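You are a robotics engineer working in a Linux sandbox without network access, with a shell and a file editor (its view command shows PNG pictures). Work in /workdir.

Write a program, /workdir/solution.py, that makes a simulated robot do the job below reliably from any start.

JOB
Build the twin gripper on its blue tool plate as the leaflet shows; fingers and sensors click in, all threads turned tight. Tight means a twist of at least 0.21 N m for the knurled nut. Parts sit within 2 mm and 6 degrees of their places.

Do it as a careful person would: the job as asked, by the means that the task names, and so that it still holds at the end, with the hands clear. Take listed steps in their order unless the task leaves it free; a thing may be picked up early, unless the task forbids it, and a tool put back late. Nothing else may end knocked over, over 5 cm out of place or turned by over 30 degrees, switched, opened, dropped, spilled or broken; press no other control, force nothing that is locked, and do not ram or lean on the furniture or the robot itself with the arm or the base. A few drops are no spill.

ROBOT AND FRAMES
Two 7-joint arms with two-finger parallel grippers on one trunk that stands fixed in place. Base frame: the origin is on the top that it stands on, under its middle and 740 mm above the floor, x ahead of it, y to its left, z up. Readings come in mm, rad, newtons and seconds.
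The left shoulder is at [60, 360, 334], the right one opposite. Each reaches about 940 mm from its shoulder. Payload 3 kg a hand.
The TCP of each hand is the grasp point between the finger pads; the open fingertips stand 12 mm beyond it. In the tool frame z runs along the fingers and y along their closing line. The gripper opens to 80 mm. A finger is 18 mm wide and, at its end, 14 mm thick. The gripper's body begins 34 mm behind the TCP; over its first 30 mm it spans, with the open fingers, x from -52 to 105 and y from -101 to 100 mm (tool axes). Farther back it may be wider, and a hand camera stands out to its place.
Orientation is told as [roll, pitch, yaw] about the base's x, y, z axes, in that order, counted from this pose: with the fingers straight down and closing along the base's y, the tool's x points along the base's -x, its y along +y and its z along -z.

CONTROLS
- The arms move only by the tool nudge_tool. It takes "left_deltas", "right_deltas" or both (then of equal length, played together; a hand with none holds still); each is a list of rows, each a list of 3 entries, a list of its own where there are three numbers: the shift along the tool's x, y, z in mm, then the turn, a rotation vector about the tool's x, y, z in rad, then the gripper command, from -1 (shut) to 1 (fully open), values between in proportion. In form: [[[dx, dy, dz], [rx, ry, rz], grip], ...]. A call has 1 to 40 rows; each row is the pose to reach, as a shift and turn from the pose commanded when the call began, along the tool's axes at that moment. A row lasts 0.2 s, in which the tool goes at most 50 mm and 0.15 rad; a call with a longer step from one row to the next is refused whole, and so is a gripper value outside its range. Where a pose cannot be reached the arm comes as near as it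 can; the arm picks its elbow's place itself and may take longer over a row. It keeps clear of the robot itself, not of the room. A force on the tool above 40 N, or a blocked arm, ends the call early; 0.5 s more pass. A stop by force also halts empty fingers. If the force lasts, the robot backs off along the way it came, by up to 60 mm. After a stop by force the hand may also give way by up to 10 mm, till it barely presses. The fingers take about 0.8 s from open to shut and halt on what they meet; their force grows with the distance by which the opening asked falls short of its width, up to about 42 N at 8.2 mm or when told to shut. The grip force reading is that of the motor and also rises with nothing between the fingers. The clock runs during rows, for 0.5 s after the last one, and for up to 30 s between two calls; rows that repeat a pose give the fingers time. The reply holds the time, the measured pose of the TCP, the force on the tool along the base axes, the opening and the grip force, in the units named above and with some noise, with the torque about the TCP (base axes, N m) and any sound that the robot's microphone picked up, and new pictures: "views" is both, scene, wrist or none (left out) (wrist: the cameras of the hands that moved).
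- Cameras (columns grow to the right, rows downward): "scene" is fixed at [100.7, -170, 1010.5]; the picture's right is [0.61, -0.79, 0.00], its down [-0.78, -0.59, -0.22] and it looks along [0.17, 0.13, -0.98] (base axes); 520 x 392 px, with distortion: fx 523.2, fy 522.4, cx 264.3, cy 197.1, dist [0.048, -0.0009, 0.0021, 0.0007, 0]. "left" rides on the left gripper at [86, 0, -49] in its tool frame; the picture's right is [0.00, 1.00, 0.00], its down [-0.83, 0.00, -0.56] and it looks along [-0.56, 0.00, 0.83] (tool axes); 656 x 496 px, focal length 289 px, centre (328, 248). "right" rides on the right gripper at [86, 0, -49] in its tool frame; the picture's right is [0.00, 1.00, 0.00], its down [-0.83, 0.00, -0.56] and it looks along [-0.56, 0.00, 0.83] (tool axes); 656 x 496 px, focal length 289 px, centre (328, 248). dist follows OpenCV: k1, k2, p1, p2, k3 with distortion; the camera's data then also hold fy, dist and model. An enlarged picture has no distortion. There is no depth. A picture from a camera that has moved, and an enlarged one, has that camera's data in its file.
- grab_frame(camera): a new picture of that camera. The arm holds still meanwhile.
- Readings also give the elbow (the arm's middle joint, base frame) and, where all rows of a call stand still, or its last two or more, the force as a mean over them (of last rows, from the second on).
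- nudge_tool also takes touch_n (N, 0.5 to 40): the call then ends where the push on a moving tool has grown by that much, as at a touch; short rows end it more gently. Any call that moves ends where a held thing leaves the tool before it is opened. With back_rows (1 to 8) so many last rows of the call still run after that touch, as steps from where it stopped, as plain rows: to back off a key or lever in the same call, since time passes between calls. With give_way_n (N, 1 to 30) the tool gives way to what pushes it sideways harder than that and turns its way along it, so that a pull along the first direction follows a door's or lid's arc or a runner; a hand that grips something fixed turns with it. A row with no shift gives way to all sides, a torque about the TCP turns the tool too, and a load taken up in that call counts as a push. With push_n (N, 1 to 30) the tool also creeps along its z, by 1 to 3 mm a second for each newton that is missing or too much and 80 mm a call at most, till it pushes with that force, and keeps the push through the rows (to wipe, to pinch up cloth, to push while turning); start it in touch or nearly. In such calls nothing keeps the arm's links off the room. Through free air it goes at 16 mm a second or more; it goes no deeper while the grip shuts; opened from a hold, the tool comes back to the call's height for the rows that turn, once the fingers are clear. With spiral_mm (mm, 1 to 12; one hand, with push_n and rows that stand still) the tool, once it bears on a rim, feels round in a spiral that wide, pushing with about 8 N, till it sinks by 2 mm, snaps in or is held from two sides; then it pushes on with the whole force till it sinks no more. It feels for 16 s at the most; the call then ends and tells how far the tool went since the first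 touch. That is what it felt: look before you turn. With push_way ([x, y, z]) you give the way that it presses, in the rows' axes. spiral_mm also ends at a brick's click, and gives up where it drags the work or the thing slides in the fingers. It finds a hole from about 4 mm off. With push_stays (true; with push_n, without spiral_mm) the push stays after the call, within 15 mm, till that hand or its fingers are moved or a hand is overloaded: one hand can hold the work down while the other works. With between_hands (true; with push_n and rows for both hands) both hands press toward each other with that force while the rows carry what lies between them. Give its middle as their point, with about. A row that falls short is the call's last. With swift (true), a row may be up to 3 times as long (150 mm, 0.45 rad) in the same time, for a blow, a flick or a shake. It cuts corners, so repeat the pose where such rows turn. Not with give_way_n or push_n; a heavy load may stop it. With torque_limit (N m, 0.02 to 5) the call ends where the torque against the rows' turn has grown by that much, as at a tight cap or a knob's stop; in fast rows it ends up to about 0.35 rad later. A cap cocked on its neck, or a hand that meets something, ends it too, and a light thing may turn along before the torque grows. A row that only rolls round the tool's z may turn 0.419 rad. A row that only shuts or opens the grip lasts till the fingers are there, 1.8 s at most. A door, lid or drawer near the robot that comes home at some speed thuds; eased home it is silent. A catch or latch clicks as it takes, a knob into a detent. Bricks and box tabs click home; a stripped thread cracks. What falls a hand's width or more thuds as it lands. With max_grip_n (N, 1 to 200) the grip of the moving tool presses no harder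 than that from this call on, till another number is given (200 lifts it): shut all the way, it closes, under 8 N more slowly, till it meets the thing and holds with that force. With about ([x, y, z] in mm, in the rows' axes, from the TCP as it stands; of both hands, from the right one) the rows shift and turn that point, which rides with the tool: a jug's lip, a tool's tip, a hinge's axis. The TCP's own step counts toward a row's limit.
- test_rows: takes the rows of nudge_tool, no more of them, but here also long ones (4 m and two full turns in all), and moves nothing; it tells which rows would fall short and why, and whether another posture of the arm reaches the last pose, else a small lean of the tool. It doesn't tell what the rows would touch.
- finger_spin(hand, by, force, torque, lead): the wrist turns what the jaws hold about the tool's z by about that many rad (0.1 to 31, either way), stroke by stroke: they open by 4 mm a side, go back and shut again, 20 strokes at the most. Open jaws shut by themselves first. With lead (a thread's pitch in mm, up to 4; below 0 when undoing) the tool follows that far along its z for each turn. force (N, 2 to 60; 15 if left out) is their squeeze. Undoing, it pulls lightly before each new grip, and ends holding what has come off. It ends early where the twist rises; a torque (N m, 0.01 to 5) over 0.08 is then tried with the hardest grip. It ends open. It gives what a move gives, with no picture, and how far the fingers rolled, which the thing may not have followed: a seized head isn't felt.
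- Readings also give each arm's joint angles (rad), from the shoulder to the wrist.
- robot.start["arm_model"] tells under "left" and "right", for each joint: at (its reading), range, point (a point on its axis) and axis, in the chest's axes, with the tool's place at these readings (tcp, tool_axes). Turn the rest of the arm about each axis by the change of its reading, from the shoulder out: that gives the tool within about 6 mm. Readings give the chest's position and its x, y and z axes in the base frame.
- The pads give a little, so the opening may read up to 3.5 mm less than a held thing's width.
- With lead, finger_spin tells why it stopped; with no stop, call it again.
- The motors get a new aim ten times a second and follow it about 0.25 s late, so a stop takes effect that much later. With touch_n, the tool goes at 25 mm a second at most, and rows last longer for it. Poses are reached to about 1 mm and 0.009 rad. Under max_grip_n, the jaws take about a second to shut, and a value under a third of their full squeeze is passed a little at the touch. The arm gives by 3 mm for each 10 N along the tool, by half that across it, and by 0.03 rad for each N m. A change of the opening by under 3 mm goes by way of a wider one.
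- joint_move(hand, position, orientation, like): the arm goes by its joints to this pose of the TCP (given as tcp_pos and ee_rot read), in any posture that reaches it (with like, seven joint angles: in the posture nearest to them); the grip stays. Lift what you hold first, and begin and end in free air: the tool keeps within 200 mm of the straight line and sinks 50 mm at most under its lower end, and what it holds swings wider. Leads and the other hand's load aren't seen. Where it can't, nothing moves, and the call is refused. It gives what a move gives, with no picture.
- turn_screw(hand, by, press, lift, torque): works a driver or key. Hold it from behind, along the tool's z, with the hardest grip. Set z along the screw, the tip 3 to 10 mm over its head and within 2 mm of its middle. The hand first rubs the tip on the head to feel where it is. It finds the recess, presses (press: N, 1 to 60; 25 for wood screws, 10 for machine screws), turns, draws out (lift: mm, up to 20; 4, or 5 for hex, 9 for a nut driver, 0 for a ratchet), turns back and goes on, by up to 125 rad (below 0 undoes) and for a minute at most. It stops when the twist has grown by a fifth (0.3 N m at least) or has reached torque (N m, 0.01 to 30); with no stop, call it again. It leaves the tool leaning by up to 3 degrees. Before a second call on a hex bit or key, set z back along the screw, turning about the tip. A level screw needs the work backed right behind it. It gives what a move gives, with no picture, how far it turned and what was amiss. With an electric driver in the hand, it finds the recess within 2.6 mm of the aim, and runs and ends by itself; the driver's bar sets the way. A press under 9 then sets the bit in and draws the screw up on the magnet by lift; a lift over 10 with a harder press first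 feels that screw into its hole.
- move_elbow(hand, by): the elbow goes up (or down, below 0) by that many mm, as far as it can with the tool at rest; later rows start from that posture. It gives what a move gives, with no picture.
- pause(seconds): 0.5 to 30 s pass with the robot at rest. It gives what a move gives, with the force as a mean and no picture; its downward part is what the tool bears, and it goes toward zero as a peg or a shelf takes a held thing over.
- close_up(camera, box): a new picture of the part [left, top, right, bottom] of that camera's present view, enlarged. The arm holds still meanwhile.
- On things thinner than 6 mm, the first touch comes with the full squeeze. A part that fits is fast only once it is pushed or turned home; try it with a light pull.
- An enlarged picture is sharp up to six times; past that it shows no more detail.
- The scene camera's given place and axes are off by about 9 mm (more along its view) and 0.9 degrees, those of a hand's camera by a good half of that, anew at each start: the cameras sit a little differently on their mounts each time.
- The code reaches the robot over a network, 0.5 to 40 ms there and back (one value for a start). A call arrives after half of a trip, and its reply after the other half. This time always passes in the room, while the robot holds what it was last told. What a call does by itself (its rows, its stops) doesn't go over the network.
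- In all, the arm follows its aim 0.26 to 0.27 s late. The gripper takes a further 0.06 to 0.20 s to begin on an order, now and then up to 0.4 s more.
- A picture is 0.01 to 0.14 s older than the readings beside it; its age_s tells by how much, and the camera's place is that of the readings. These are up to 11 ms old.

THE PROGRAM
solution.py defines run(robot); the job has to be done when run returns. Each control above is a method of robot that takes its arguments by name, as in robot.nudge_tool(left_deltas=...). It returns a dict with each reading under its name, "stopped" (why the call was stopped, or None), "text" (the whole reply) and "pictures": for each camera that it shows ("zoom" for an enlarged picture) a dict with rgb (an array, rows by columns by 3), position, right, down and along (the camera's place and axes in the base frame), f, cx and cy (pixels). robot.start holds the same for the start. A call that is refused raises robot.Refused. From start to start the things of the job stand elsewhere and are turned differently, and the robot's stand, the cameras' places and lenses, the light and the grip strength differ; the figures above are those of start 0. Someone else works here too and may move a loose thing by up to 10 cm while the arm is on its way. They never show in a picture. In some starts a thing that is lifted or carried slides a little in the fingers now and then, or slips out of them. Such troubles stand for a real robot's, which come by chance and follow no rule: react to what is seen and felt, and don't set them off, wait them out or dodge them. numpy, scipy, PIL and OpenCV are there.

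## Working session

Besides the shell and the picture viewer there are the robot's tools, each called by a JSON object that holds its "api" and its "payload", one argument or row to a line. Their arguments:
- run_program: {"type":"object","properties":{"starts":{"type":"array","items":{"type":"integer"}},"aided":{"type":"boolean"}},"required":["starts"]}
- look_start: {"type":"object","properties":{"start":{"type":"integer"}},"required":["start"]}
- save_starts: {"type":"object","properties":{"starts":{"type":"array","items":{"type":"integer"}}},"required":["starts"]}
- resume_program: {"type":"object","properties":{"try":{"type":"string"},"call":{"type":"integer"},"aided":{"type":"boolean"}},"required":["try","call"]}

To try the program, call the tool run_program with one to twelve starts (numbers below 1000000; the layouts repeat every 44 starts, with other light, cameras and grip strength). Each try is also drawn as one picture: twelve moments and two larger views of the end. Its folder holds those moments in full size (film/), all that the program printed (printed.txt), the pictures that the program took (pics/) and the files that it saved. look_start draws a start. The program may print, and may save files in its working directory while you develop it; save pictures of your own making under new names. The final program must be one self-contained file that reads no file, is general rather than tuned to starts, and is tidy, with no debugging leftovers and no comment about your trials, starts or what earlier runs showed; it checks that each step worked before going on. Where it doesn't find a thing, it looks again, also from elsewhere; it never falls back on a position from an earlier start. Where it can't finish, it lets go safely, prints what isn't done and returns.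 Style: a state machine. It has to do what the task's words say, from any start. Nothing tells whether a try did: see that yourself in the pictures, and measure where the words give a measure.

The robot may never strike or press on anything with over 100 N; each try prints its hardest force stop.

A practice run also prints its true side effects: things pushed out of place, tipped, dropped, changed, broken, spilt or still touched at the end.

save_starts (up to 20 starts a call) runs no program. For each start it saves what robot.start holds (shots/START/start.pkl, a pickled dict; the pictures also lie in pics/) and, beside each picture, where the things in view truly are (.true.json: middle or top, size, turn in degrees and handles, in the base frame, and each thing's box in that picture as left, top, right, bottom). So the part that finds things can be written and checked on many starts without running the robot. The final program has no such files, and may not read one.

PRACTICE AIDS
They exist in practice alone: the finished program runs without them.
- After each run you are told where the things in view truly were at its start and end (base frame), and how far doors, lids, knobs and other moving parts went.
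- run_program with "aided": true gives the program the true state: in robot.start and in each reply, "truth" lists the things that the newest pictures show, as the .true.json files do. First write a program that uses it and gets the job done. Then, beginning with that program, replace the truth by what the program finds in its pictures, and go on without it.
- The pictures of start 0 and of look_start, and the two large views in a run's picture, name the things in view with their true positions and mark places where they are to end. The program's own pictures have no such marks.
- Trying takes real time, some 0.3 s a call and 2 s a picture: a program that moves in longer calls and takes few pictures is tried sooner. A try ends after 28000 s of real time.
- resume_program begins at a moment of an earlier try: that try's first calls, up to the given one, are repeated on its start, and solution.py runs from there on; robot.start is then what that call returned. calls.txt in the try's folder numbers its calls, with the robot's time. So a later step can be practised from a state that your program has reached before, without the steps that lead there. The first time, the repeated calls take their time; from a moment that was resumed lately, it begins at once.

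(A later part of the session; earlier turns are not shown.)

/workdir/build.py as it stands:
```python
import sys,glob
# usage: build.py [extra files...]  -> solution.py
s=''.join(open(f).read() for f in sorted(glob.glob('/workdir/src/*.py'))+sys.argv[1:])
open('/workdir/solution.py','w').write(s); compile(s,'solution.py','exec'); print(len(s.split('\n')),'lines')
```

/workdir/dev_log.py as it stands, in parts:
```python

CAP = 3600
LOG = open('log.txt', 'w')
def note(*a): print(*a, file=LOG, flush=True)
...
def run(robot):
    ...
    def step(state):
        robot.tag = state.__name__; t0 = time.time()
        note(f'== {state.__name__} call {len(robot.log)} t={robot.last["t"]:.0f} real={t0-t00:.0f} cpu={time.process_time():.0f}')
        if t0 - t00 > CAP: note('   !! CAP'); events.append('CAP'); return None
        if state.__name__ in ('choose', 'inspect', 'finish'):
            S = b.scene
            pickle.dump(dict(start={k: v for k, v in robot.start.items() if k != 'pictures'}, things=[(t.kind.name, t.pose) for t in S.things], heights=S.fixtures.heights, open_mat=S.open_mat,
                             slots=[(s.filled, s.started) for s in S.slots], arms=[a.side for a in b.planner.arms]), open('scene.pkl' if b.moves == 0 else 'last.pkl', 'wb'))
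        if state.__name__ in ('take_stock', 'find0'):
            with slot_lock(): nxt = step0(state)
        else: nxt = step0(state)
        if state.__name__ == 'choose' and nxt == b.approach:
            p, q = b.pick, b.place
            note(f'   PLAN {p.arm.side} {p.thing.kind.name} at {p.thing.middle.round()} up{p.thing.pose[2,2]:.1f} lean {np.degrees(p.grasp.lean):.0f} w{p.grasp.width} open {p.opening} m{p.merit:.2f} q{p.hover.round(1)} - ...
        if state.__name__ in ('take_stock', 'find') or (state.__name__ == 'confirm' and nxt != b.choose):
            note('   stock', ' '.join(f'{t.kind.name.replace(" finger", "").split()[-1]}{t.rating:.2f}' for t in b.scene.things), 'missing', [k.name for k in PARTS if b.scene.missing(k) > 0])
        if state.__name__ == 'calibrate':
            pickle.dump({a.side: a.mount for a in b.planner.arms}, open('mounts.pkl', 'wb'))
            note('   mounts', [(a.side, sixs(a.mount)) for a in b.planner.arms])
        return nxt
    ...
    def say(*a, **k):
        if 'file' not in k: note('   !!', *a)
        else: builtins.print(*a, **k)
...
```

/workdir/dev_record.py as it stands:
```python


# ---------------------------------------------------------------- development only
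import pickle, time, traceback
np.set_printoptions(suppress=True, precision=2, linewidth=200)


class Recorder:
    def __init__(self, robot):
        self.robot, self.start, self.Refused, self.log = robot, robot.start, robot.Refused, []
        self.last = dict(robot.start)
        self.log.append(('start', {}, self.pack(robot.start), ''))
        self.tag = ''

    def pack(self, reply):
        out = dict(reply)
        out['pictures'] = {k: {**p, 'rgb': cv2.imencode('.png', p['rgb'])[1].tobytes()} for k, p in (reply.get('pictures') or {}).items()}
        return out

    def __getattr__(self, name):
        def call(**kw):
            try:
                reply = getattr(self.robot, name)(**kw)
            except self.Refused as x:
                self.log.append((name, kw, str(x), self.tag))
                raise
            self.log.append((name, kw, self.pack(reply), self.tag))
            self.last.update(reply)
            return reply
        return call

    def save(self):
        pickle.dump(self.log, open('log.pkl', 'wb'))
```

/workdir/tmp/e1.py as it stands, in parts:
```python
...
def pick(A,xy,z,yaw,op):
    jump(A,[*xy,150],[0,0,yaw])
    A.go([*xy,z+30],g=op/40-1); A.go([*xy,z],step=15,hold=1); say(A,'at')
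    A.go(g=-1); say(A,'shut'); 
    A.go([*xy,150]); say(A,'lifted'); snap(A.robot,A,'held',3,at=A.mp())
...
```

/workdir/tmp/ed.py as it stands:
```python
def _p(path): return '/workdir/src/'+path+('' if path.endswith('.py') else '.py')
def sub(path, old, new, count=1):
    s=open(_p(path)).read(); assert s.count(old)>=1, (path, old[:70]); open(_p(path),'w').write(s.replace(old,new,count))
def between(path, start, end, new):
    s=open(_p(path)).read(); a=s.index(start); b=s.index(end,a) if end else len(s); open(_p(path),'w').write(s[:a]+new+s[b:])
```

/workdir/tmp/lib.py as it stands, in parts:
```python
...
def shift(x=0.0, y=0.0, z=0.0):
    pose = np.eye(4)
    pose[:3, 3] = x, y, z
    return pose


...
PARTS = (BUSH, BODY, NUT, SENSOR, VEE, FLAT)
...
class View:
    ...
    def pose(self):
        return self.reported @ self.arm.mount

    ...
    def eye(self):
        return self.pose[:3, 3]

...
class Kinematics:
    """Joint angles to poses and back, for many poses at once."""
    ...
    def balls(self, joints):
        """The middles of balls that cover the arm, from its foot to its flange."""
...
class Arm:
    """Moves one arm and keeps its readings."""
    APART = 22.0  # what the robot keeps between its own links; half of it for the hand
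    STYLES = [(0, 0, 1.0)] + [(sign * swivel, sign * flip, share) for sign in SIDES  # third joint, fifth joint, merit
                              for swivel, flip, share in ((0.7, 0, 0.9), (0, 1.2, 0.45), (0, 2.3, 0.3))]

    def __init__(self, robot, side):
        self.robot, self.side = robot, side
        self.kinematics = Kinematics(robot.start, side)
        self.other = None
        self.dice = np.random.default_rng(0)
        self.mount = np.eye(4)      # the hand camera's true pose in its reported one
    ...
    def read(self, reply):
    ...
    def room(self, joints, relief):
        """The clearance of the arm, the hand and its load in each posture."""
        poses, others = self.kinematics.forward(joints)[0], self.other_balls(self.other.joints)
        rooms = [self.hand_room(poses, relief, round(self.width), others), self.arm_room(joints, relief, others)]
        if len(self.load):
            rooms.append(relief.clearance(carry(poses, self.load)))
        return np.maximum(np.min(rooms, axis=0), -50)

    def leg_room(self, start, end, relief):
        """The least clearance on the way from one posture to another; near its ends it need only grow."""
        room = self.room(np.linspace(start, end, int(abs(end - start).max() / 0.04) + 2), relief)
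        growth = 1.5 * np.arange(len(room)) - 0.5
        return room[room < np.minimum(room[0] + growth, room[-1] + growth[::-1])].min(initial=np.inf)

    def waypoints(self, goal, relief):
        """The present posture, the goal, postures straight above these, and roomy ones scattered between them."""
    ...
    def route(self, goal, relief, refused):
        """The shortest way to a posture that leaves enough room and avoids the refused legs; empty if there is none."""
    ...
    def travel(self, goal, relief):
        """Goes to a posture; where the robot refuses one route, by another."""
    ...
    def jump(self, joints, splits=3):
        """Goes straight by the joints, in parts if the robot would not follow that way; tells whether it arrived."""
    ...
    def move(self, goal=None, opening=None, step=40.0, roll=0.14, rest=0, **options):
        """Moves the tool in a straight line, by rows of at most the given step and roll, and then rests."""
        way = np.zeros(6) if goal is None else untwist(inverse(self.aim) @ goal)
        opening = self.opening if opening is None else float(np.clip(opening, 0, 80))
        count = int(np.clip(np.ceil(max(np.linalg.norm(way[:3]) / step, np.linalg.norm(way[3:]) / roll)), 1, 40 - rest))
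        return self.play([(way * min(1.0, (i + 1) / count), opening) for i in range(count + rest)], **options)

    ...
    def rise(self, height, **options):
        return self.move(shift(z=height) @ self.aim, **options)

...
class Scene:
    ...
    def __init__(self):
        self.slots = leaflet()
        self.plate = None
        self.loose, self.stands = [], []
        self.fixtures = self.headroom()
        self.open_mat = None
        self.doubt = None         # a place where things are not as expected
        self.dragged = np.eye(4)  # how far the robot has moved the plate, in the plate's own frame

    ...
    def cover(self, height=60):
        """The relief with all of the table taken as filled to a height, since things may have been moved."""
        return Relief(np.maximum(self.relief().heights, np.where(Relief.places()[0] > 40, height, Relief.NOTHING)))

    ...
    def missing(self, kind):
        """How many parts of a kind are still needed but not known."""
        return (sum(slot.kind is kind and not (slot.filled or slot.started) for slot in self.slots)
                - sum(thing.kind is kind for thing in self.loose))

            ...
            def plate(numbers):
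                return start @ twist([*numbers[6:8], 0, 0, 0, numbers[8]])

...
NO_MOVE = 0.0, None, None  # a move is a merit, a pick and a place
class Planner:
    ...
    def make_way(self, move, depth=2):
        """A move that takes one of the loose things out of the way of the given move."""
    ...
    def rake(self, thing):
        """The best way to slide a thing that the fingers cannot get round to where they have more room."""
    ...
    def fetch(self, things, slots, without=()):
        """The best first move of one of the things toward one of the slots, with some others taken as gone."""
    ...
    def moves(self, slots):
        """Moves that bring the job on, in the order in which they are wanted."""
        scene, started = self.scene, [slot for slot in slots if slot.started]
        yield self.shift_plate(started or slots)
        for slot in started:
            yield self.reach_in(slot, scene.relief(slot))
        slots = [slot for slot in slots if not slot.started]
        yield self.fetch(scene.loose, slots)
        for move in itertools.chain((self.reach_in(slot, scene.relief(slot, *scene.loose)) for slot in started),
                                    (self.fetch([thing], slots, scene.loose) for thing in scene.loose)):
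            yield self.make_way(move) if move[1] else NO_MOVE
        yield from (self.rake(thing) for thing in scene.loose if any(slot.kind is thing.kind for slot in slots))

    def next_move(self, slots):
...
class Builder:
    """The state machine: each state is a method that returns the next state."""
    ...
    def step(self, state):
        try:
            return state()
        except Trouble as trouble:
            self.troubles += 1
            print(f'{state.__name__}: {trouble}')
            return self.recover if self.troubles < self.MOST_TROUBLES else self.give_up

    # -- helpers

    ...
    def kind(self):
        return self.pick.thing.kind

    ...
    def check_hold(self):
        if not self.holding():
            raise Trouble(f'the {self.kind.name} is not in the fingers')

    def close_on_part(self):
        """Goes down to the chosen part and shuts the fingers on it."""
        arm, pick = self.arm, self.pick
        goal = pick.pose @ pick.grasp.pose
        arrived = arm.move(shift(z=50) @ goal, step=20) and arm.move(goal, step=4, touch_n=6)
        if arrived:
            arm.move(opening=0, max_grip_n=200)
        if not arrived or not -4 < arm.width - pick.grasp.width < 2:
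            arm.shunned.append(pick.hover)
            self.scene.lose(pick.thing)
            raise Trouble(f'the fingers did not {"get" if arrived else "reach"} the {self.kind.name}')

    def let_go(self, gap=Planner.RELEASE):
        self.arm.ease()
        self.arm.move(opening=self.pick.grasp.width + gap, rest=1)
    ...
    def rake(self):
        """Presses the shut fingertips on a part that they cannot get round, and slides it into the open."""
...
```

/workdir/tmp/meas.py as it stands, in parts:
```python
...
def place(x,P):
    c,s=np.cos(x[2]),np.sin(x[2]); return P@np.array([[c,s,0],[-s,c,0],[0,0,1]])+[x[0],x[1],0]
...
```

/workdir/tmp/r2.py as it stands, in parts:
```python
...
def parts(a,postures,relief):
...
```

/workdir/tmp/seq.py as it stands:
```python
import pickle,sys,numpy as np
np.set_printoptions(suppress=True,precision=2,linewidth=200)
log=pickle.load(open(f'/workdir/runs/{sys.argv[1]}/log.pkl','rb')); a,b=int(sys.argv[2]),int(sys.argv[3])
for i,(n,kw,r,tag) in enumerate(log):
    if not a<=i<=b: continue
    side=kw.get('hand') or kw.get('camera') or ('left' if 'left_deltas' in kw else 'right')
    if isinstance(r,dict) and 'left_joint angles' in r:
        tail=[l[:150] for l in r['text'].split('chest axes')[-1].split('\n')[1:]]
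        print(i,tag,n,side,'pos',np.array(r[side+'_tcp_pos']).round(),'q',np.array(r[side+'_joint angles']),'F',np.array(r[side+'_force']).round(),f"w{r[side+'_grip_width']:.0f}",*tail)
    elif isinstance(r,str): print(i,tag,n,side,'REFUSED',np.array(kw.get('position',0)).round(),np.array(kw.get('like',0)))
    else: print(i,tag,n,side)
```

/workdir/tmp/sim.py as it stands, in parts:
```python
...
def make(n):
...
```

```bash
cd /workdir/tmp; grep -B3 "no free way" ../runs/030_start170/log.txt ../runs/030_start162/log.txt | cut -c1-230; python seq.py 030_start170 196 209 | cut -c1-200;  python seq.py 030_start162 164 172 | cut -c1-200
```

```text
../runs/030_start170/log.txt-== choose call 206 t=457 real=404 cpu=124
../runs/030_start170/log.txt-   PLAN left vee finger at [  81. -196.    8.] up0.0 lean 75 w0 open 0 m0.57 q[0.9 0.5 0.6 2.3 1.1 0.5 0.9] -> [  96. -194.] m0.84 stroke 0 cpu 1
../runs/030_start170/log.txt-== approach call 206 t=457 real=405 cpu=125
../runs/030_start170/log.txt:   !! approach: no free way for the left arm
--
../runs/030_start170/log.txt-== choose call 208 t=460 real=407 cpu=125
../runs/030_start170/log.txt-   PLAN left vee finger at [  81. -196.    8.] up0.0 lean 66 w0 open 0 m0.55 q[1.4 0.4 0.1 2.3 1.6 0.5 0.8] -> [ 106. -201.] m0.70 stroke 0 cpu 1
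../runs/030_start170/log.txt-== approach call 208 t=460 real=408 cpu=126
../runs/030_start170/log.txt:   !! approach: no free way for the left arm
--
../runs/030_start162/log.txt-== choose call 165 t=259 real=254 cpu=94
../runs/030_start162/log.txt-   PLAN right vee finger at [  81. -231.   26.] up1.0 lean 45 w8 open 21 m0.02 q[ 2.4 -0.4 -1.   3.  -0.4  1.2 -2.9] -> stand m0.74 stroke 0 cpu 1
../runs/030_start162/log.txt-== approach call 165 t=259 real=255 cpu=96
../runs/030_start162/log.txt:   !! approach: no free way for the right arm
196 find joint_move right pos [ 292. -343.  238.] q [-0.55 -0.91  0.57  2.96  0.54  1.32 -3.06] F [-0.  0. -1.] w0
197 find close_up right
198 find joint_move right pos [250.  44. 266.] q [ 0.92 -0.26  0.3   2.56 -0.33  0.78 -3.23] F [ 0. -0. -1.] w0
199 find joint_move right pos [250. -48. 180.] q [ 1.7  -0.34 -0.74  2.81 -0.44  0.64 -3.24] F [-0. -0.  0.] w0
200 find joint_move right pos [ 115. -110.  173.] q [ 2.   -0.61 -0.73  2.96 -0.53  1.   -2.94] F [-0.  0. -0.] w0
201 find close_up right
202 confirm joint_move right pos [250.   3. 180.] q [ 1.37 -0.14 -0.29  2.68 -0.1   0.6  -3.19] F [0. 0. 0.] w0
203 confirm joint_move right pos [ 186. -105.  154.] q [ 1.1  -0.32  0.    2.91  0.02  0.8  -3.1 ] F [ 1. -0.  2.] w0
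204 confirm close_up right
205 confirm nudge_tool right pos [ 186. -104.  215.] q [ 1.1  -0.5   0.    2.85  0.02  1.03 -3.1 ] F [-0.  0.  1.] w0
206 approach nudge_tool left pos [432. 736. 261.] q [ 0.7   0.19 -1.5   2.25  0.16  0.85 -0.78] F [ 1.  0. -0.] w0
207 recover pause right pos [ 187. -104.  215.] q [ 1.1  -0.49  0.    2.85  0.02  1.04 -3.1 ] F [ 0. -0. -0.] w0
208 approach nudge_tool left pos [432. 736. 261.] q [ 0.7   0.19 -1.5   2.25  0.16  0.85 -0.78] F [-1. -0. -1.] w0
209 recover pause right pos [ 187. -104.  215.] q [ 1.1  -0.49  0.    2.85  0.02  1.04 -3.1 ] F [ 0.  1. -0.] w0
164 confirm close_up right
165 approach nudge_tool right pos [ 176. -352.  349.] q [-0.67 -1.41  0.32  2.88  0.29  2.   -0.07] F [ 1. -0. -1.] w21
166 recover pause right pos [ 176. -352.  349.] q [-0.67 -1.41  0.32  2.88  0.29  2.   -0.07] F [1. 0. 2.] w21
167 approach joint_move right pos [ 493. -301.  400.] q [ 0.13 -0.38 -0.09  2.31  0.25  1.22 -0.53] F [0. 0. 1.] w21
168 approach joint_move right pos [ 433. -737.  260.] q [ 0.69  0.19 -1.49  2.25  0.16  0.84 -0.77] F [ 0. -0. -1.] w21
169 approach nudge_tool left pos [432. 737. 260.] q [ 0.69  0.19 -1.49  2.25  0.16  0.84 -0.77] F [ 1. -0.  0.] w0
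170 approach joint_move left pos [500. 328. 372.] q [ 0.53 -0.45 -0.55  2.42  0.2   1.04 -0.96] F [-0. -0.  0.] w0
171 approach joint_move left pos [  86. -228.  143.] q [ 0.79  0.45  0.73  2.23  1.24  0.32 -2.11] F [-1.  0. -0.] w0
172 approach grab_frame left
```

```bash
cd /workdir/tmp; cat > t57.py <<'E'
from r2 import *
arms,S=make('../runs/030_start170/last.pkl'); L,R=arms
L.joints=Kinematics.PARKED.copy(); R.joints=np.array([1.1,-0.5,0.,2.85,0.02,1.03,-3.1]); R.width=0; rel=S.cover()
print(R.room(R.joints[None],rel),R.room(Kinematics.PARKED[None],rel))
for k in range(3):
    t0=time.time(); r=R.route(Kinematics.PARKED,rel,[]); print(len(r),round(time.time()-t0,1))
print(parts(R,[R.joints,R.joints+1e-3],rel))
W=R.waypoints(Kinematics.PARKED,rel)
for w in W[1:12]: print(R.leg_room(R.joints,w,rel).round(1),parts(R,[R.joints,w],rel))
b=R.kinematics.balls(R.joints[None])[0]; print(b.round())
E
python t57.py
```

```text
[-50.] [24.]
0 0.2
0 0.1
0 0.1
('skin', np.float64(-1475.0), np.int64(0), 2, array([ 188., -101.,  218.]), array([ 1.1 , -0.5 ,  0.  ,  2.85,  0.02,  1.03, -3.1 ]))
-50.0 ('skin', np.float64(-1475.0), np.int64(0), 59, array([ 188., -101.,  218.]), array([ 1.1 , -0.5 ,  0.  ,  2.85,  0.02,  1.03, -3.1 ]))
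-50.0 ('skin', np.float64(-1475.0), np.int64(0), 60, array([ 188., -101.,  218.]), array([ 1.1 , -0.5 ,  0.  ,  2.85,  0.02,  1.03, -3.1 ]))
-50.0 ('skin', np.float64(-1475.0), np.int64(0), 24, array([ 188., -101.,  218.]), array([ 1.1 , -0.5 ,  0.  ,  2.85,  0.02,  1.03, -3.1 ]))
-50.0 ('skin', np.float64(-1475.0), np.int64(0), 52, array([ 188., -101.,  218.]), array([ 1.1 , -0.5 ,  0.  ,  2.85,  0.02,  1.03, -3.1 ]))
-50.0 ('skin', np.float64(-1475.0), np.int64(0), 13, array([ 188., -101.,  218.]), array([ 1.1 , -0.5 ,  0.  ,  2.85,  0.02,  1.03, -3.1 ]))
-50.0 ('skin', np.float64(-1475.0), np.int64(0), 38, array([ 188., -101.,  218.]), array([ 1.1 , -0.5 ,  0.  ,  2.85,  0.02,  1.03, -3.1 ]))
-50.0 ('skin', np.float64(-1475.0), np.int64(0), 26, array([ 188., -101.,  218.]), array([ 1.1 , -0.5 ,  0.  ,  2.85,  0.02,  1.03, -3.1 ]))
-50.0 ('skin', np.float64(-1475.0), np.int64(0), 22, array([ 188., -101.,  218.]), array([ 1.1 , -0.5 ,  0.  ,  2.85,  0.02,  1.03, -3.1 ]))
-50.0 ('skin', np.float64(-1475.0), np.int64(0), 17, array([ 188., -101.,  218.]), array([ 1.1 , -0.5 ,  0.  ,  2.85,  0.02,  1.03, -3.1 ]))
-50.0 ('skin', np.float64(-1475.0), np.int64(0), 16, array([ 188., -101.,  218.]), array([ 1.1 , -0.5 ,  0.  ,  2.85,  0.02,  1.03, -3.1 ]))
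-50.0 ('skin', np.float64(-1475.0), np.int64(0), 53, array([ 188., -101.,  218.]), array([ 1.1 , -0.5 ,  0.  ,  2.85,  0.02,  1.03, -3.1 ]))
[[  60. -360.   24.]
 [  60. -360.  114.]
 [  60. -360.  204.]
 [ 124. -393.  334.]
 [  -4. -327.  334.]
 [  43. -394.  403.]
 [  22. -434.  487.]
 [   2. -475.  570.]
 [  70. -454.  651.]
 [ -22. -407.  651.]
 [  77. -325.  651.]
 [  86. -254.  584.]
 [  70. -165.  515.]
 [ 108. -100.  441.]
 [ 174. -135.  440.]
 [ 216.  -55.  441.]
 [ 207.  -70.  369.]]
```

```bash
cd /workdir/tmp; cat > e64.py <<'E'
from ed import *
sub('e_arm','''        growth = 1.5 * np.arange(len(room)) - 0.5
''','''        room = room[np.argmax(room[:7] > -self.DEEP):]  # an arm that has strayed too near a wall may leave it
        growth = 1.5 * np.arange(len(room)) - 0.5
''')
sub('e_arm','''np.min(rooms, axis=0), -50)''','''np.min(rooms, axis=0), -self.DEEP)''')
sub('e_arm','''    STYLES = ''','''    DEEP = 50.0   # the greatest lack of room that is told apart
    STYLES = ''')
sub('i_build','''        arm.shunned.append(pick.hover)
        arm.move(shift(z=15) @ goal, step=15)
        arm.move(shift(z=-5) @ goal, step=0.8, touch_n=5)
''','''        arm.shunned.append(pick.hover)
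        self.scene.mishaps.append(pick.thing.middle)
        arm.move(shift(z=15) @ goal, step=15)
        arm.move(shift(z=-5) @ goal, step=0.8, touch_n=5)
        arm.rise(-1.2)
''')
sub('i_build','''            print(f'{state.__name__}: {trouble}')
''','''            print(f'{state.__name__}: {trouble}')
            if state in (self.approach, self.grip):
                self.scene.mishaps.append(self.pick.thing.middle)
''')
sub('g_scene','''        self.dragged = np.eye(4)''','''        self.mishaps = []         # the places where a part could not be taken
        self.dragged = np.eye(4)''')
sub('h_plan','''        slots = [slot for slot in slots if not slot.started]
        yield self.fetch(scene.loose, slots)
''','''        slots = [slot for slot in slots if not slot.started]
        wanted = [thing for thing in scene.loose if any(slot.kind is thing.kind for slot in slots)]
        for thing in wanted:
            if sum(np.linalg.norm(thing.middle - place) < 20 for place in scene.mishaps) % 3 == 2:
                yield self.rake(thing)
        yield self.fetch(wanted, slots)
''')
sub('h_plan','''for thing in scene.loose)):
            yield self.make_way(move) if move[1] else NO_MOVE
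        yield from (self.rake(thing) for thing in scene.loose if any(slot.kind is thing.kind for slot in slots))
''','''for thing in wanted)):
            yield self.make_way(move) if move[1] else NO_MOVE
        yield from map(self.rake, wanted)
''')
E
python e64.py; python t57.py | head -4 | cut -c1-100
cd ..; cat > exp_drop.py <<'E'


deliver0 = Builder.deliver
def deliver(self):
    if not hasattr(self, 'rng'):
        self.rng = np.random.default_rng(int(abs(self.scene.plate.pose[0, 3]) * 1000)); self.drops = set(self.rng.choice(np.arange(1, 14), 3, replace=False).tolist())
    if self.moves in self.drops:
        self.drops.remove(self.moves); arm = self.arm
        self.check_hold()
        route = arm.route(self.place.hover, self.scene.cover(), [])
        if route:
            for q in route[:-1]: arm.jump(q)
            share = self.rng.uniform(0.85, 1) if self.rng.random() < 0.6 else self.rng.uniform(0.1, 0.9)
            arm.jump(arm.joints + share * (route[-1] - arm.joints))
            note('   !! TESTDROP', self.kind.name, arm.pose[:3, 3].round())
            arm.move(opening=self.pick.grasp.width + 20, rest=1); arm.move(opening=0)
            arm.travel(self.place.hover, self.scene.cover())
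    return deliver0(self)
Builder.deliver = deliver
E
sed -i 's/^CAP = 3600/CAP = 5400/' dev_log.py
python - <<'E'
s=open('/workdir/dev_log.py').read()
s=s.replace("""        if 'file' not in k: note('   !!', *a)""","""        if 'file' not in k: note('   ..' if str(a[0]).startswith('not done') else '   !!', *a)""")
s=s.replace("""'missing', [k.name for k in PARTS if b.scene.missing(k) > 0])""","""'missing', [k.name for k in PARTS if b.scene.missing(k) > 0], [(t['centre'], t['tilt']) for t in robot.last.get('truth') or [] if any(k.name == t['name'] and b.scene.missing(k) > 0 for k in PARTS)])""")
open('/workdir/dev_log.py','w').write(s)
E
python build.py dev_record.py dev_log.py exp_drop.py; cd tmp; timeout 300 python sim.py 30 42 2>&1 | cut -c1-400
```

```text
[-50.] [24.]
3 0.3
3 0.2
3 0.2
2476 lines
30 94s/29s/10s lbus:58/42|21 rbus:56/42|221 lbod:97/84|221 rbod:96/84|222 rnut:84/36s60|11 lnut:33/44s60|221 rsen:99/50|322 lsen>setL68:7/80|122 lsen:100/49|22 lvee:98/91|21 lflaL15:47/84|12 lvee>setL30:4/10|22 lvee:98/45|11 rfla>setL95:27/63|211 lfla>setL112:2/78|122 rfla>setL68:10/9|232 lfla:100/32|321
42 78s/31s/8s lbus:58/42|21 lbus>setL23:62/100|22 lbus:70/42|11 rbod:85/96|321 rbod:65/95|22 lnut:90/36s60|121 rnut:44/36s60|221 lsen:98/63|221 lsenL30:74/63|12 lfla:58/100|11 rflaL45:30/100|211 lvee>setL98:31/100|232 rvee>standL68:21/63|222 lvee:71/32|221 lvee>setL38:5/10|12 rvee:99/18|231
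```

{"api": "run_program", "payload": {
  "starts": [176,178,182,184,186,187,189,191,193,194],
  "aided": true
}}

```text
start 176: the program ran to its end; ended at 1003 s after 525 calls; force stops 0; side effects: none; picture: runs/031_start176/film.png
truly, at the start (base frame, mm): tool plate middle [330.0, -79.0, 14.0], turned -84.0 degrees; centring bush middle [449.0, -141.0, 10.0], turned -103.0 degrees; gripper body middle [140.0, 127.0, 29.0], turned 112.0 degrees; gripper body middle [379.0, 146.0, 29.0], turned 93.0 degrees; knurled nut middle [113.0, -68.0, 8.0], turned -145.0 degrees; vee finger middle [297.0, -308.0, 27.0], turned -135.0 degrees; flat finger middle [475.0, -211.0, 27.0], turned 79.0 degrees; sleeve sensor middle [199.0, -53.0, 29.0], turned 160.0 degrees; knurled nut middle [259.0, 119.0, 8.0], turned -48.0 degrees; vee finger middle [287.0, -414.0, 27.0], turned -153.0 degrees; sleeve sensor middle [196.0, -305.0, 29.0], turned 109.0 degrees; leaflet middle [612.0, -107.0, 133.0], turned -90.0 degrees
truly, at the end (base frame, mm): tool plate middle [331.0, -78.0, 14.0], turned -85.0 degrees; gripper body middle [322.0, -132.0, 41.0], turned -85.0 degrees; gripper body middle [312.0, -28.0, 41.0], turned -85.0 degrees; knurled nut middle [294.0, -134.0, 28.0], turned 51.0 degrees; vee finger middle [338.0, -13.0, 88.0], turned -85.0 degrees; flat finger middle [340.0, -38.0, 88.0], turned -84.0 degrees; sleeve sensor middle [374.0, -22.0, 33.0], turned 105.0 degrees; knurled nut middle [285.0, -30.0, 28.0], turned -41.0 degrees; vee finger middle [347.0, -117.0, 88.0], turned -84.0 degrees; flat finger middle [350.0, -142.0, 88.0], turned -84.0 degrees; sleeve sensor middle [383.0, -126.0, 33.0], turned 84.0 degrees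; guide bridge middle [440.0, 630.0, 19.0], turned -90.0 degrees; leaflet middle [623.0, 630.0, 133.0], turned -90.0 degrees
filled 11 moves 20 troubles 3 real=1354 cpu=97

start 178: the program ran to its end; ended at 1001 s after 547 calls; force stops 0; side effects: none; picture: runs/031_start178/film.png
truly, at the start (base frame, mm): tool plate middle [381.0, -72.0, 14.0], turned 2.0 degrees; centring bush middle [223.0, 182.0, 10.0], turned -92.0 degrees; gripper body middle [409.0, 109.0, 29.0], turned -72.0 degrees; centring bush middle [198.0, -142.0, 10.0], turned -149.0 degrees; gripper body middle [141.0, 131.0, 29.0], turned -15.0 degrees; knurled nut middle [104.0, -19.0, 8.0], turned -110.0 degrees; vee finger middle [150.0, 21.0, 27.0], turned -41.0 degrees; flat finger middle [246.0, -414.0, 27.0], turned 3.0 degrees; sleeve sensor middle [320.0, -385.0, 29.0], turned -121.0 degrees; knurled nut middle [310.0, 144.0, 8.0], turned -108.0 degrees; vee finger middle [243.0, -70.0, 27.0], turned 155.0 degrees; flat finger middle [350.0, -182.0, 27.0], turned -67.0 degrees; sleeve sensor middle [193.0, -57.0, 29.0], turned -59.0 degrees; leaflet middle [596.0, -32.0, 133.0], turned -89.0 degrees; copper sleeve middle [337.0, 385.0, 39.0], turned 90.0 degrees
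truly, at the end (base frame, mm): tool plate middle [361.0, -59.0, 14.0], turned 0.0 degrees; gripper body middle [309.0, -74.0, 41.0], turned 0.0 degrees; gripper body middle [413.0, -74.0, 41.0], turned 0.0 degrees; knurled nut middle [412.0, -102.0, 28.0], turned -94.0 degrees; vee finger middle [296.0, -47.0, 88.0], turned -1.0 degrees; flat finger middle [426.0, -48.0, 88.0], turned 0.0 degrees; sleeve sensor middle [413.0, -13.0, 33.0], turned -99.0 degrees; knurled nut middle [308.0, -101.0, 28.0], turned 179.0 degrees; vee finger middle [401.0, -47.0, 88.0], turned 1.0 degrees; flat finger middle [321.0, -47.0, 88.0], turned -1.0 degrees; sleeve sensor middle [309.0, -12.0, 33.0], turned 1.0 degrees; leaflet middle [624.0, 630.0, 133.0], turned -90.0 degrees; aluminium sleeve middle [337.0, 425.0, 39.0], turned 90.0 degrees; copper sleeve middle [293.0, 425.0, 39.0], turned 90.0 degrees; copper sleeve middle [337.0, 385.0, 39.0], turned 90.0 degrees; aluminium sleeve middle [293.0, 385.0, 39.0], turned 90.0 degrees
filled 12 moves 19 troubles 3 real=1358 cpu=99

start 182: the program ran to its end; ended at 879 s after 480 calls; force stops 0; side effects: none; picture: runs/031_start182/film.png
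truly, at the start (base frame, mm): tool plate middle [309.0, -110.0, 14.0], turned -90.0 degrees; centring bush middle [216.0, -118.0, 10.0], turned 41.0 degrees; gripper body middle [447.0, -59.0, 29.0], turned 140.0 degrees; centring bush middle [159.0, -72.0, 10.0], turned 110.0 degrees; gripper body middle [157.0, 186.0, 29.0], turned 146.0 degrees; knurled nut middle [333.0, 114.0, 8.0], turned -9.0 degrees; vee finger middle [388.0, -332.0, 27.0], turned -6.0 degrees; flat finger middle [379.0, -477.0, 27.0], turned 172.0 degrees; sleeve sensor middle [319.0, -450.0, 29.0], turned 172.0 degrees; knurled nut middle [365.0, 50.0, 8.0], turned 75.0 degrees; vee finger middle [371.0, -276.0, 27.0], turned 140.0 degrees; flat finger middle [102.0, -69.0, 27.0], turned -140.0 degrees; sleeve sensor middle [402.0, -230.0, 29.0], turned -133.0 degrees; leaflet middle [611.0, -130.0, 133.0], turned -90.0 degrees
truly, at the end (base frame, mm): tool plate middle [297.0, -101.0, 14.0], turned -94.0 degrees; gripper body middle [285.0, -49.0, 41.0], turned -94.0 degrees; gripper body middle [279.0, -153.0, 41.0], turned -94.0 degrees; knurled nut middle [252.0, -150.0, 28.0], turned -173.0 degrees; vee finger middle [307.0, -142.0, 88.0], turned -93.0 degrees; flat finger middle [312.0, -63.0, 88.0], turned -94.0 degrees; sleeve sensor middle [341.0, -156.0, 33.0], turned -132.0 degrees; knurled nut middle [259.0, -46.0, 28.0], turned -77.0 degrees; vee finger middle [313.0, -38.0, 88.0], turned -94.0 degrees; flat finger middle [305.0, -167.0, 88.0], turned -93.0 degrees; sleeve sensor middle [347.0, -52.0, 33.0], turned -120.0 degrees; guide bridge middle [440.0, 580.0, 19.0], turned -90.0 degrees; leaflet middle [623.0, 580.0, 133.0], turned -90.0 degrees; aluminium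 sleeve middle [337.0, 375.0, 39.0], turned 90.0 degrees; copper sleeve middle [293.0, 375.0, 39.0], turned 90.0 degrees
filled 12 moves 16 troubles 3 real=1218 cpu=79

start 184: the program ran to its end; ended at 713 s after 389 calls; force stops 0; side effects: none; picture: runs/031_start184/film.png
truly, at the start (base frame, mm): tool plate middle [336.0, -67.0, 14.0], turned -92.0 degrees; centring bush middle [132.0, 36.0, 10.0], turned -13.0 degrees; gripper body middle [412.0, 203.0, 29.0], turned -105.0 degrees; centring bush middle [284.0, 209.0, 10.0], turned 57.0 degrees; gripper body middle [307.0, 112.0, 29.0], turned -143.0 degrees; knurled nut middle [305.0, 341.0, 8.0], turned 171.0 degrees; vee finger middle [438.0, -341.0, 27.0], turned -36.0 degrees; flat finger middle [395.0, -218.0, 27.0], turned 32.0 degrees; sleeve sensor middle [177.0, 14.0, 29.0], turned 175.0 degrees; knurled nut middle [440.0, -183.0, 8.0], turned -113.0 degrees; vee finger middle [447.0, -234.0, 27.0], turned 86.0 degrees; flat finger middle [430.0, -281.0, 27.0], turned 91.0 degrees; sleeve sensor middle [229.0, -392.0, 29.0], turned -87.0 degrees; leaflet middle [599.0, -90.0, 133.0], turned -84.0 degrees
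truly, at the end (base frame, mm): tool plate middle [329.0, -67.0, 14.0], turned -90.0 degrees; gripper body middle [314.0, -119.0, 41.0], turned -90.0 degrees; gripper body middle [314.0, -15.0, 41.0], turned -90.0 degrees; knurled nut middle [266.0, 273.0, 14.0], turned -54.0 degrees; vee finger middle [438.0, -341.0, 27.0], turned -36.0 degrees; flat finger middle [395.0, -218.0, 27.0], turned 32.0 degrees; sleeve sensor middle [177.0, 14.0, 29.0], turned 175.0 degrees; knurled nut middle [287.0, -15.0, 28.0], turned 42.0 degrees; vee finger middle [447.0, -234.0, 27.0], turned 86.0 degrees; flat finger middle [430.0, -281.0, 27.0], turned 91.0 degrees; sleeve sensor middle [229.0, -392.0, 29.0], turned -87.0 degrees; leaflet middle [623.0, 630.0, 133.0], turned -90.0 degrees; aluminium sleeve middle [337.0, 425.0, 39.0], turned 90.0 degrees; copper sleeve middle [293.0, 425.0, 39.0], turned 90.0 degrees; copper sleeve middle [337.0, 385.0, 39.0], turned 90.0 degrees; aluminium sleeve middle [293.0, 385.0, 39.0], turned 90.0 degrees
filled 5 moves 8 troubles 2 real=858 cpu=120

start 186: the program ran to its end; ended at 872 s after 452 calls; force stops 0; side effects: none; picture: runs/031_start186/film.png
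truly, at the start (base frame, mm): tool plate middle [206.0, -38.0, 14.0], turned 23.0 degrees; centring bush middle [309.0, 207.0, 10.0], turned -71.0 degrees; gripper body middle [435.0, 215.0, 29.0], turned -48.0 degrees; centring bush middle [433.0, -70.0, 10.0], turned 132.0 degrees; gripper body middle [195.0, 171.0, 29.0], turned -84.0 degrees; knurled nut middle [400.0, 73.0, 8.0], turned -170.0 degrees; vee finger middle [406.0, -308.0, 27.0], turned 67.0 degrees; flat finger middle [151.0, -165.0, 27.0], turned -99.0 degrees; sleeve sensor middle [388.0, -110.0, 29.0], turned 149.0 degrees; knurled nut middle [306.0, 125.0, 8.0], turned 163.0 degrees; vee finger middle [347.0, -169.0, 27.0], turned -141.0 degrees; flat finger middle [421.0, 140.0, 27.0], turned 122.0 degrees; sleeve sensor middle [73.0, -130.0, 29.0], turned 28.0 degrees; leaflet middle [624.0, -60.0, 133.0], turned -90.0 degrees
truly, at the end (base frame, mm): tool plate middle [226.0, -34.0, 14.0], turned 19.0 degrees; gripper body middle [280.0, -32.0, 41.0], turned 19.0 degrees; gripper body middle [182.0, -66.0, 41.0], turned 19.0 degrees; knurled nut middle [289.0, -56.0, 28.0], turned 133.0 degrees; vee finger middle [238.0, -32.0, 18.0], turned 90.0 degrees; flat finger middle [185.0, -36.0, 88.0], turned 19.0 degrees; sleeve sensor middle [260.0, 28.0, 33.0], turned -177.0 degrees; knurled nut middle [191.0, -90.0, 28.0], turned 155.0 degrees; vee finger middle [161.0, -44.0, 88.0], turned 19.0 degrees; flat finger middle [283.0, -2.0, 88.0], turned 19.0 degrees; sleeve sensor middle [161.0, -6.0, 33.0], turned -13.0 degrees; guide bridge middle [440.0, 630.0, 19.0], turned -90.0 degrees; leaflet middle [623.0, 630.0, 133.0], turned -90.0 degrees; aluminium sleeve middle [337.0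, 425.0, 39.0], turned 90.0 degrees; copper sleeve middle [293.0, 425.0, 39.0], turned 90.0 degrees; copper sleeve middle [337.0, 385.0, 39.0], turned 90.0 degrees
filled 11 moves 16 troubles 3 real=1318 cpu=109

start 187: the program ran to its end; ended at 1267 s after 676 calls; force stops 0; side effects: none; picture: runs/031_start187/film.png
truly, at the start (base frame, mm): tool plate middle [350.0, -43.0, 14.0], turned -91.0 degrees; centring bush middle [304.0, 271.0, 10.0], turned -17.0 degrees; gripper body middle [340.0, 177.0, 29.0], turned 13.0 degrees; centring bush middle [251.0, -181.0, 10.0], turned 102.0 degrees; gripper body middle [474.0, 260.0, 29.0], turned 124.0 degrees; knurled nut middle [164.0, 281.0, 8.0], turned 172.0 degrees; vee finger middle [386.0, -206.0, 27.0], turned 131.0 degrees; flat finger middle [518.0, -342.0, 27.0], turned -24.0 degrees; sleeve sensor middle [143.0, -102.0, 29.0], turned -134.0 degrees; knurled nut middle [252.0, 178.0, 8.0], turned 139.0 degrees; vee finger middle [209.0, -6.0, 27.0], turned 117.0 degrees; flat finger middle [447.0, -160.0, 27.0], turned -87.0 degrees; sleeve sensor middle [159.0, -181.0, 29.0], turned 128.0 degrees; leaflet middle [603.0, -75.0, 133.0], turned -88.0 degrees
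truly, at the end (base frame, mm): tool plate middle [362.0, -62.0, 14.0], turned -75.0 degrees; gripper body middle [361.0, -117.0, 41.0], turned -75.0 degrees; gripper body middle [334.0, -16.0, 41.0], turned -75.0 degrees; knurled nut middle [335.0, -123.0, 28.0], turned -179.0 degrees; vee finger middle [384.0, -98.0, 88.0], turned -75.0 degrees; flat finger middle [363.0, -21.0, 88.0], turned -75.0 degrees; sleeve sensor middle [394.0, 0.0, 33.0], turned -59.0 degrees; knurled nut middle [308.0, -22.0, 28.0], turned 173.0 degrees; vee finger middle [356.0, 3.0, 88.0], turned -74.0 degrees; flat finger middle [390.0, -122.0, 88.0], turned -75.0 degrees; sleeve sensor middle [421.0, -100.0, 33.0], turned -58.0 degrees; guide bridge middle [440.0, 630.0, 19.0], turned -90.0 degrees; leaflet middle [624.0, 630.0, 133.0], turned -90.0 degrees; aluminium sleeve middle [337.0, 425.0, 39.0], turned 90.0 degrees; copper sleeve middle [293.0, 425.0, 39.0], turned 90.0 degrees; copper sleeve middle [337.0, 385.0, 39.0], turned 90.0 degrees
filled 12 moves 23 troubles 6 real=1655 cpu=117

start 189: the program ran to its end; ended at 2019 s after 1259 calls; force stops 0; side effects: none; picture: runs/031_start189/film.png
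truly, at the start (base frame, mm): tool plate middle [138.0, -182.0, 14.0], turned -148.0 degrees; centring bush middle [138.0, 141.0, 10.0], turned 172.0 degrees; gripper body middle [175.0, 76.0, 29.0], turned -105.0 degrees; centring bush middle [357.0, -60.0, 10.0], turned -173.0 degrees; gripper body middle [470.0, 95.0, 29.0], turned 179.0 degrees; knurled nut middle [181.0, -36.0, 8.0], turned 159.0 degrees; vee finger middle [419.0, -442.0, 27.0], turned -161.0 degrees; flat finger middle [314.0, -522.0, 27.0], turned -124.0 degrees; sleeve sensor middle [451.0, -317.0, 29.0], turned -71.0 degrees; knurled nut middle [430.0, 5.0, 8.0], turned 120.0 degrees; vee finger middle [315.0, -91.0, 27.0], turned 137.0 degrees; flat finger middle [241.0, -490.0, 27.0], turned -112.0 degrees; sleeve sensor middle [386.0, -244.0, 29.0], turned -156.0 degrees; leaflet middle [617.0, -167.0, 133.0], turned -90.0 degrees; copper sleeve middle [337.0, 285.0, 39.0], turned 90.0 degrees
truly, at the end (base frame, mm): tool plate middle [139.0, -183.0, 14.0], turned -149.0 degrees; centring bush middle [100.0, -220.0, 13.0], turned 37.0 degrees; gripper body middle [176.0, -143.0, 41.0], turned -149.0 degrees; gripper body middle [240.0, -53.0, 23.0], turned 95.0 degrees; knurled nut middle [181.0, -36.0, 8.0], turned 159.0 degrees; vee finger middle [419.0, -442.0, 27.0], turned -161.0 degrees; flat finger middle [314.0, -522.0, 27.0], turned -124.0 degrees; sleeve sensor middle [451.0, -317.0, 29.0], turned -71.0 degrees; knurled nut middle [430.0, 5.0, 8.0], turned 120.0 degrees; vee finger middle [315.0, -91.0, 27.0], turned 137.0 degrees; flat finger middle [241.0, -490.0, 27.0], turned -112.0 degrees; sleeve sensor middle [386.0, -244.0, 29.0], turned -156.0 degrees; guide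 bridge middle [440.0, 530.0, 19.0], turned -90.0 degrees; leaflet middle [623.0, 530.0, 133.0], turned -90.0 degrees
filled 3 moves 8 troubles 31 real=2318 cpu=616

start 191: the program ran to its end; ended at 353 s after 224 calls; force stops 0; side effects: none; picture: runs/031_start191/film.png
truly, at the start (base frame, mm): tool plate middle [309.0, 22.0, 14.0], turned 178.0 degrees; centring bush middle [273.0, -100.0, 10.0], turned 39.0 degrees; gripper body middle [391.0, 208.0, 29.0], turned 144.0 degrees; centring bush middle [221.0, -164.0, 10.0], turned -135.0 degrees; gripper body middle [121.0, 117.0, 29.0], turned -93.0 degrees; knurled nut middle [246.0, 143.0, 8.0], turned -105.0 degrees; vee finger middle [429.0, 110.0, 27.0], turned -107.0 degrees; flat finger middle [368.0, -204.0, 27.0], turned -18.0 degrees; sleeve sensor middle [171.0, -329.0, 29.0], turned 178.0 degrees; knurled nut middle [364.0, 296.0, 8.0], turned 149.0 degrees; vee finger middle [230.0, -127.0, 27.0], turned 50.0 degrees; flat finger middle [178.0, -274.0, 27.0], turned 10.0 degrees; sleeve sensor middle [109.0, -156.0, 29.0], turned -140.0 degrees; leaflet middle [611.0, -43.0, 133.0], turned -92.0 degrees; leaflet middle [624.0, 630.0, 133.0], turned -90.0 degrees; copper sleeve middle [337.0, 385.0, 39.0], turned 90.0 degrees
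truly, at the end (base frame, mm): tool plate middle [310.0, 22.0, 14.0], turned 179.0 degrees; centring bush middle [581.0, 414.0, 6.0], turned -94.0 degrees; gripper body middle [391.0, 208.0, 29.0], turned 144.0 degrees; centring bush middle [362.0, 9.0, 13.0], turned 118.0 degrees; gripper body middle [121.0, 117.0, 29.0], turned -93.0 degrees; knurled nut middle [246.0, 143.0, 8.0], turned -105.0 degrees; vee finger middle [429.0, 110.0, 27.0], turned -107.0 degrees; flat finger middle [368.0, -204.0, 27.0], turned -18.0 degrees; sleeve sensor middle [171.0, -329.0, 29.0], turned 178.0 degrees; knurled nut middle [364.0, 296.0, 8.0], turned 149.0 degrees; vee finger middle [230.0, -127.0, 27.0], turned 50.0 degrees; flat finger middle [178.0, -274.0, 27.0], turned 10.0 degrees; sleeve sensor middle [109.0, -156.0, 29.0], turned -140.0 degrees; guide bridge middle [440.0, 630.0, 19.0], turned -90.0 degrees; leaflet middle [624.0, 630.0, 133.0], turned -90.0 degrees; aluminium sleeve middle [337.0, 425.0, 39.0], turned 90.0 degrees
filled 1 moves 3 troubles 2 real=445 cpu=55

start 193: the program ran to its end; ended at 300 s after 179 calls; force stops 0; side effects: none; picture: runs/031_start193/film.png
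truly, at the start (base frame, mm): tool plate middle [369.0, -63.0, 14.0], turned 9.0 degrees; centring bush middle [244.0, 6.0, 10.0], turned -78.0 degrees; gripper body middle [431.0, 161.0, 29.0], turned 4.0 degrees; centring bush middle [481.0, 197.0, 10.0], turned -32.0 degrees; gripper body middle [338.0, 202.0, 29.0], turned -156.0 degrees; knurled nut middle [211.0, -188.0, 8.0], turned 12.0 degrees; vee finger middle [342.0, -382.0, 27.0], turned -73.0 degrees; flat finger middle [393.0, -175.0, 27.0], turned -78.0 degrees; sleeve sensor middle [273.0, -390.0, 29.0], turned -43.0 degrees; knurled nut middle [311.0, 82.0, 8.0], turned -42.0 degrees; vee finger middle [536.0, -296.0, 27.0], turned 17.0 degrees; flat finger middle [177.0, -380.0, 27.0], turned 101.0 degrees; sleeve sensor middle [419.0, -319.0, 29.0], turned -124.0 degrees; leaflet middle [611.0, 9.0, 133.0], turned -90.0 degrees
truly, at the end (base frame, mm): tool plate middle [369.0, -63.0, 14.0], turned 9.0 degrees; centring bush middle [244.0, 6.0, 10.0], turned -78.0 degrees; gripper body middle [424.0, 160.0, 29.0], turned 17.0 degrees; gripper body middle [338.0, 202.0, 29.0], turned -156.0 degrees; knurled nut middle [211.0, -188.0, 8.0], turned 12.0 degrees; vee finger middle [342.0, -382.0, 27.0], turned -73.0 degrees; flat finger middle [393.0, -175.0, 27.0], turned -78.0 degrees; sleeve sensor middle [273.0, -390.0, 29.0], turned -43.0 degrees; knurled nut middle [311.0, 82.0, 8.0], turned -42.0 degrees; vee finger middle [536.0, -296.0, 27.0], turned 17.0 degrees; flat finger middle [177.0, -380.0, 27.0], turned 101.0 degrees; sleeve sensor middle [419.0, -319.0, 29.0], turned -124.0 degrees; leaflet middle [623.0, 630.0, 133.0], turned -90.0 degrees; aluminium sleeve middle [337.0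, 425.0, 39.0], turned 90.0 degrees; copper sleeve middle [293.0, 425.0, 39.0], turned 90.0 degrees; copper sleeve middle [337.0, 385.0, 39.0], turned 90.0 degrees
filled 0 moves 0 troubles 0 real=416 cpu=51

start 194: the program ran to its end; ended at 958 s after 529 calls; force stops 0; side effects: none; picture: runs/031_start194/film.png
truly, at the start (base frame, mm): tool plate middle [324.0, -43.0, 14.0], turned -86.0 degrees; centring bush middle [311.0, -163.0, 10.0], turned -150.0 degrees; gripper body middle [176.0, -71.0, 29.0], turned 107.0 degrees; centring bush middle [445.0, -24.0, 10.0], turned 67.0 degrees; gripper body middle [262.0, 237.0, 29.0], turned -27.0 degrees; knurled nut middle [302.0, 336.0, 8.0], turned -86.0 degrees; vee finger middle [181.0, -289.0, 27.0], turned -88.0 degrees; flat finger middle [476.0, -116.0, 27.0], turned 21.0 degrees; sleeve sensor middle [105.0, -231.0, 29.0], turned -146.0 degrees; knurled nut middle [206.0, 72.0, 8.0], turned -78.0 degrees; vee finger middle [252.0, -171.0, 27.0], turned 179.0 degrees; flat finger middle [362.0, -196.0, 27.0], turned -87.0 degrees; sleeve sensor middle [364.0, -295.0, 29.0], turned -172.0 degrees; leaflet middle [613.0, -50.0, 133.0], turned -91.0 degrees
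truly, at the end (base frame, mm): tool plate middle [313.0, -31.0, 14.0], turned -91.0 degrees; gripper body middle [298.0, -83.0, 41.0], turned -91.0 degrees; gripper body middle [299.0, 21.0, 41.0], turned -91.0 degrees; knurled nut middle [272.0, 22.0, 28.0], turned 178.0 degrees; vee finger middle [327.0, 33.0, 88.0], turned -91.0 degrees; flat finger middle [325.0, -96.0, 88.0], turned -92.0 degrees; sleeve sensor middle [359.0, -84.0, 33.0], turned 153.0 degrees; knurled nut middle [270.0, -82.0, 28.0], turned 166.0 degrees; vee finger middle [325.0, -71.0, 88.0], turned -91.0 degrees; flat finger middle [326.0, 8.0, 88.0], turned -91.0 degrees; sleeve sensor middle [361.0, 20.0, 33.0], turned 112.0 degrees; guide bridge middle [440.0, 630.0, 19.0], turned -90.0 degrees; leaflet middle [624.0, 630.0, 133.0], turned -90.0 degrees; aluminium sleeve middle [337.0, 425.0, 39.0], turned 90.0 degrees; copper sleeve middle [293.0, 425.0, 39.0], turned 90.0 degrees; copper sleeve middle [337.0, 385.0, 39.0], turned 90.0 degrees
filled 12 moves 18 troubles 5 real=1372 cpu=88
```

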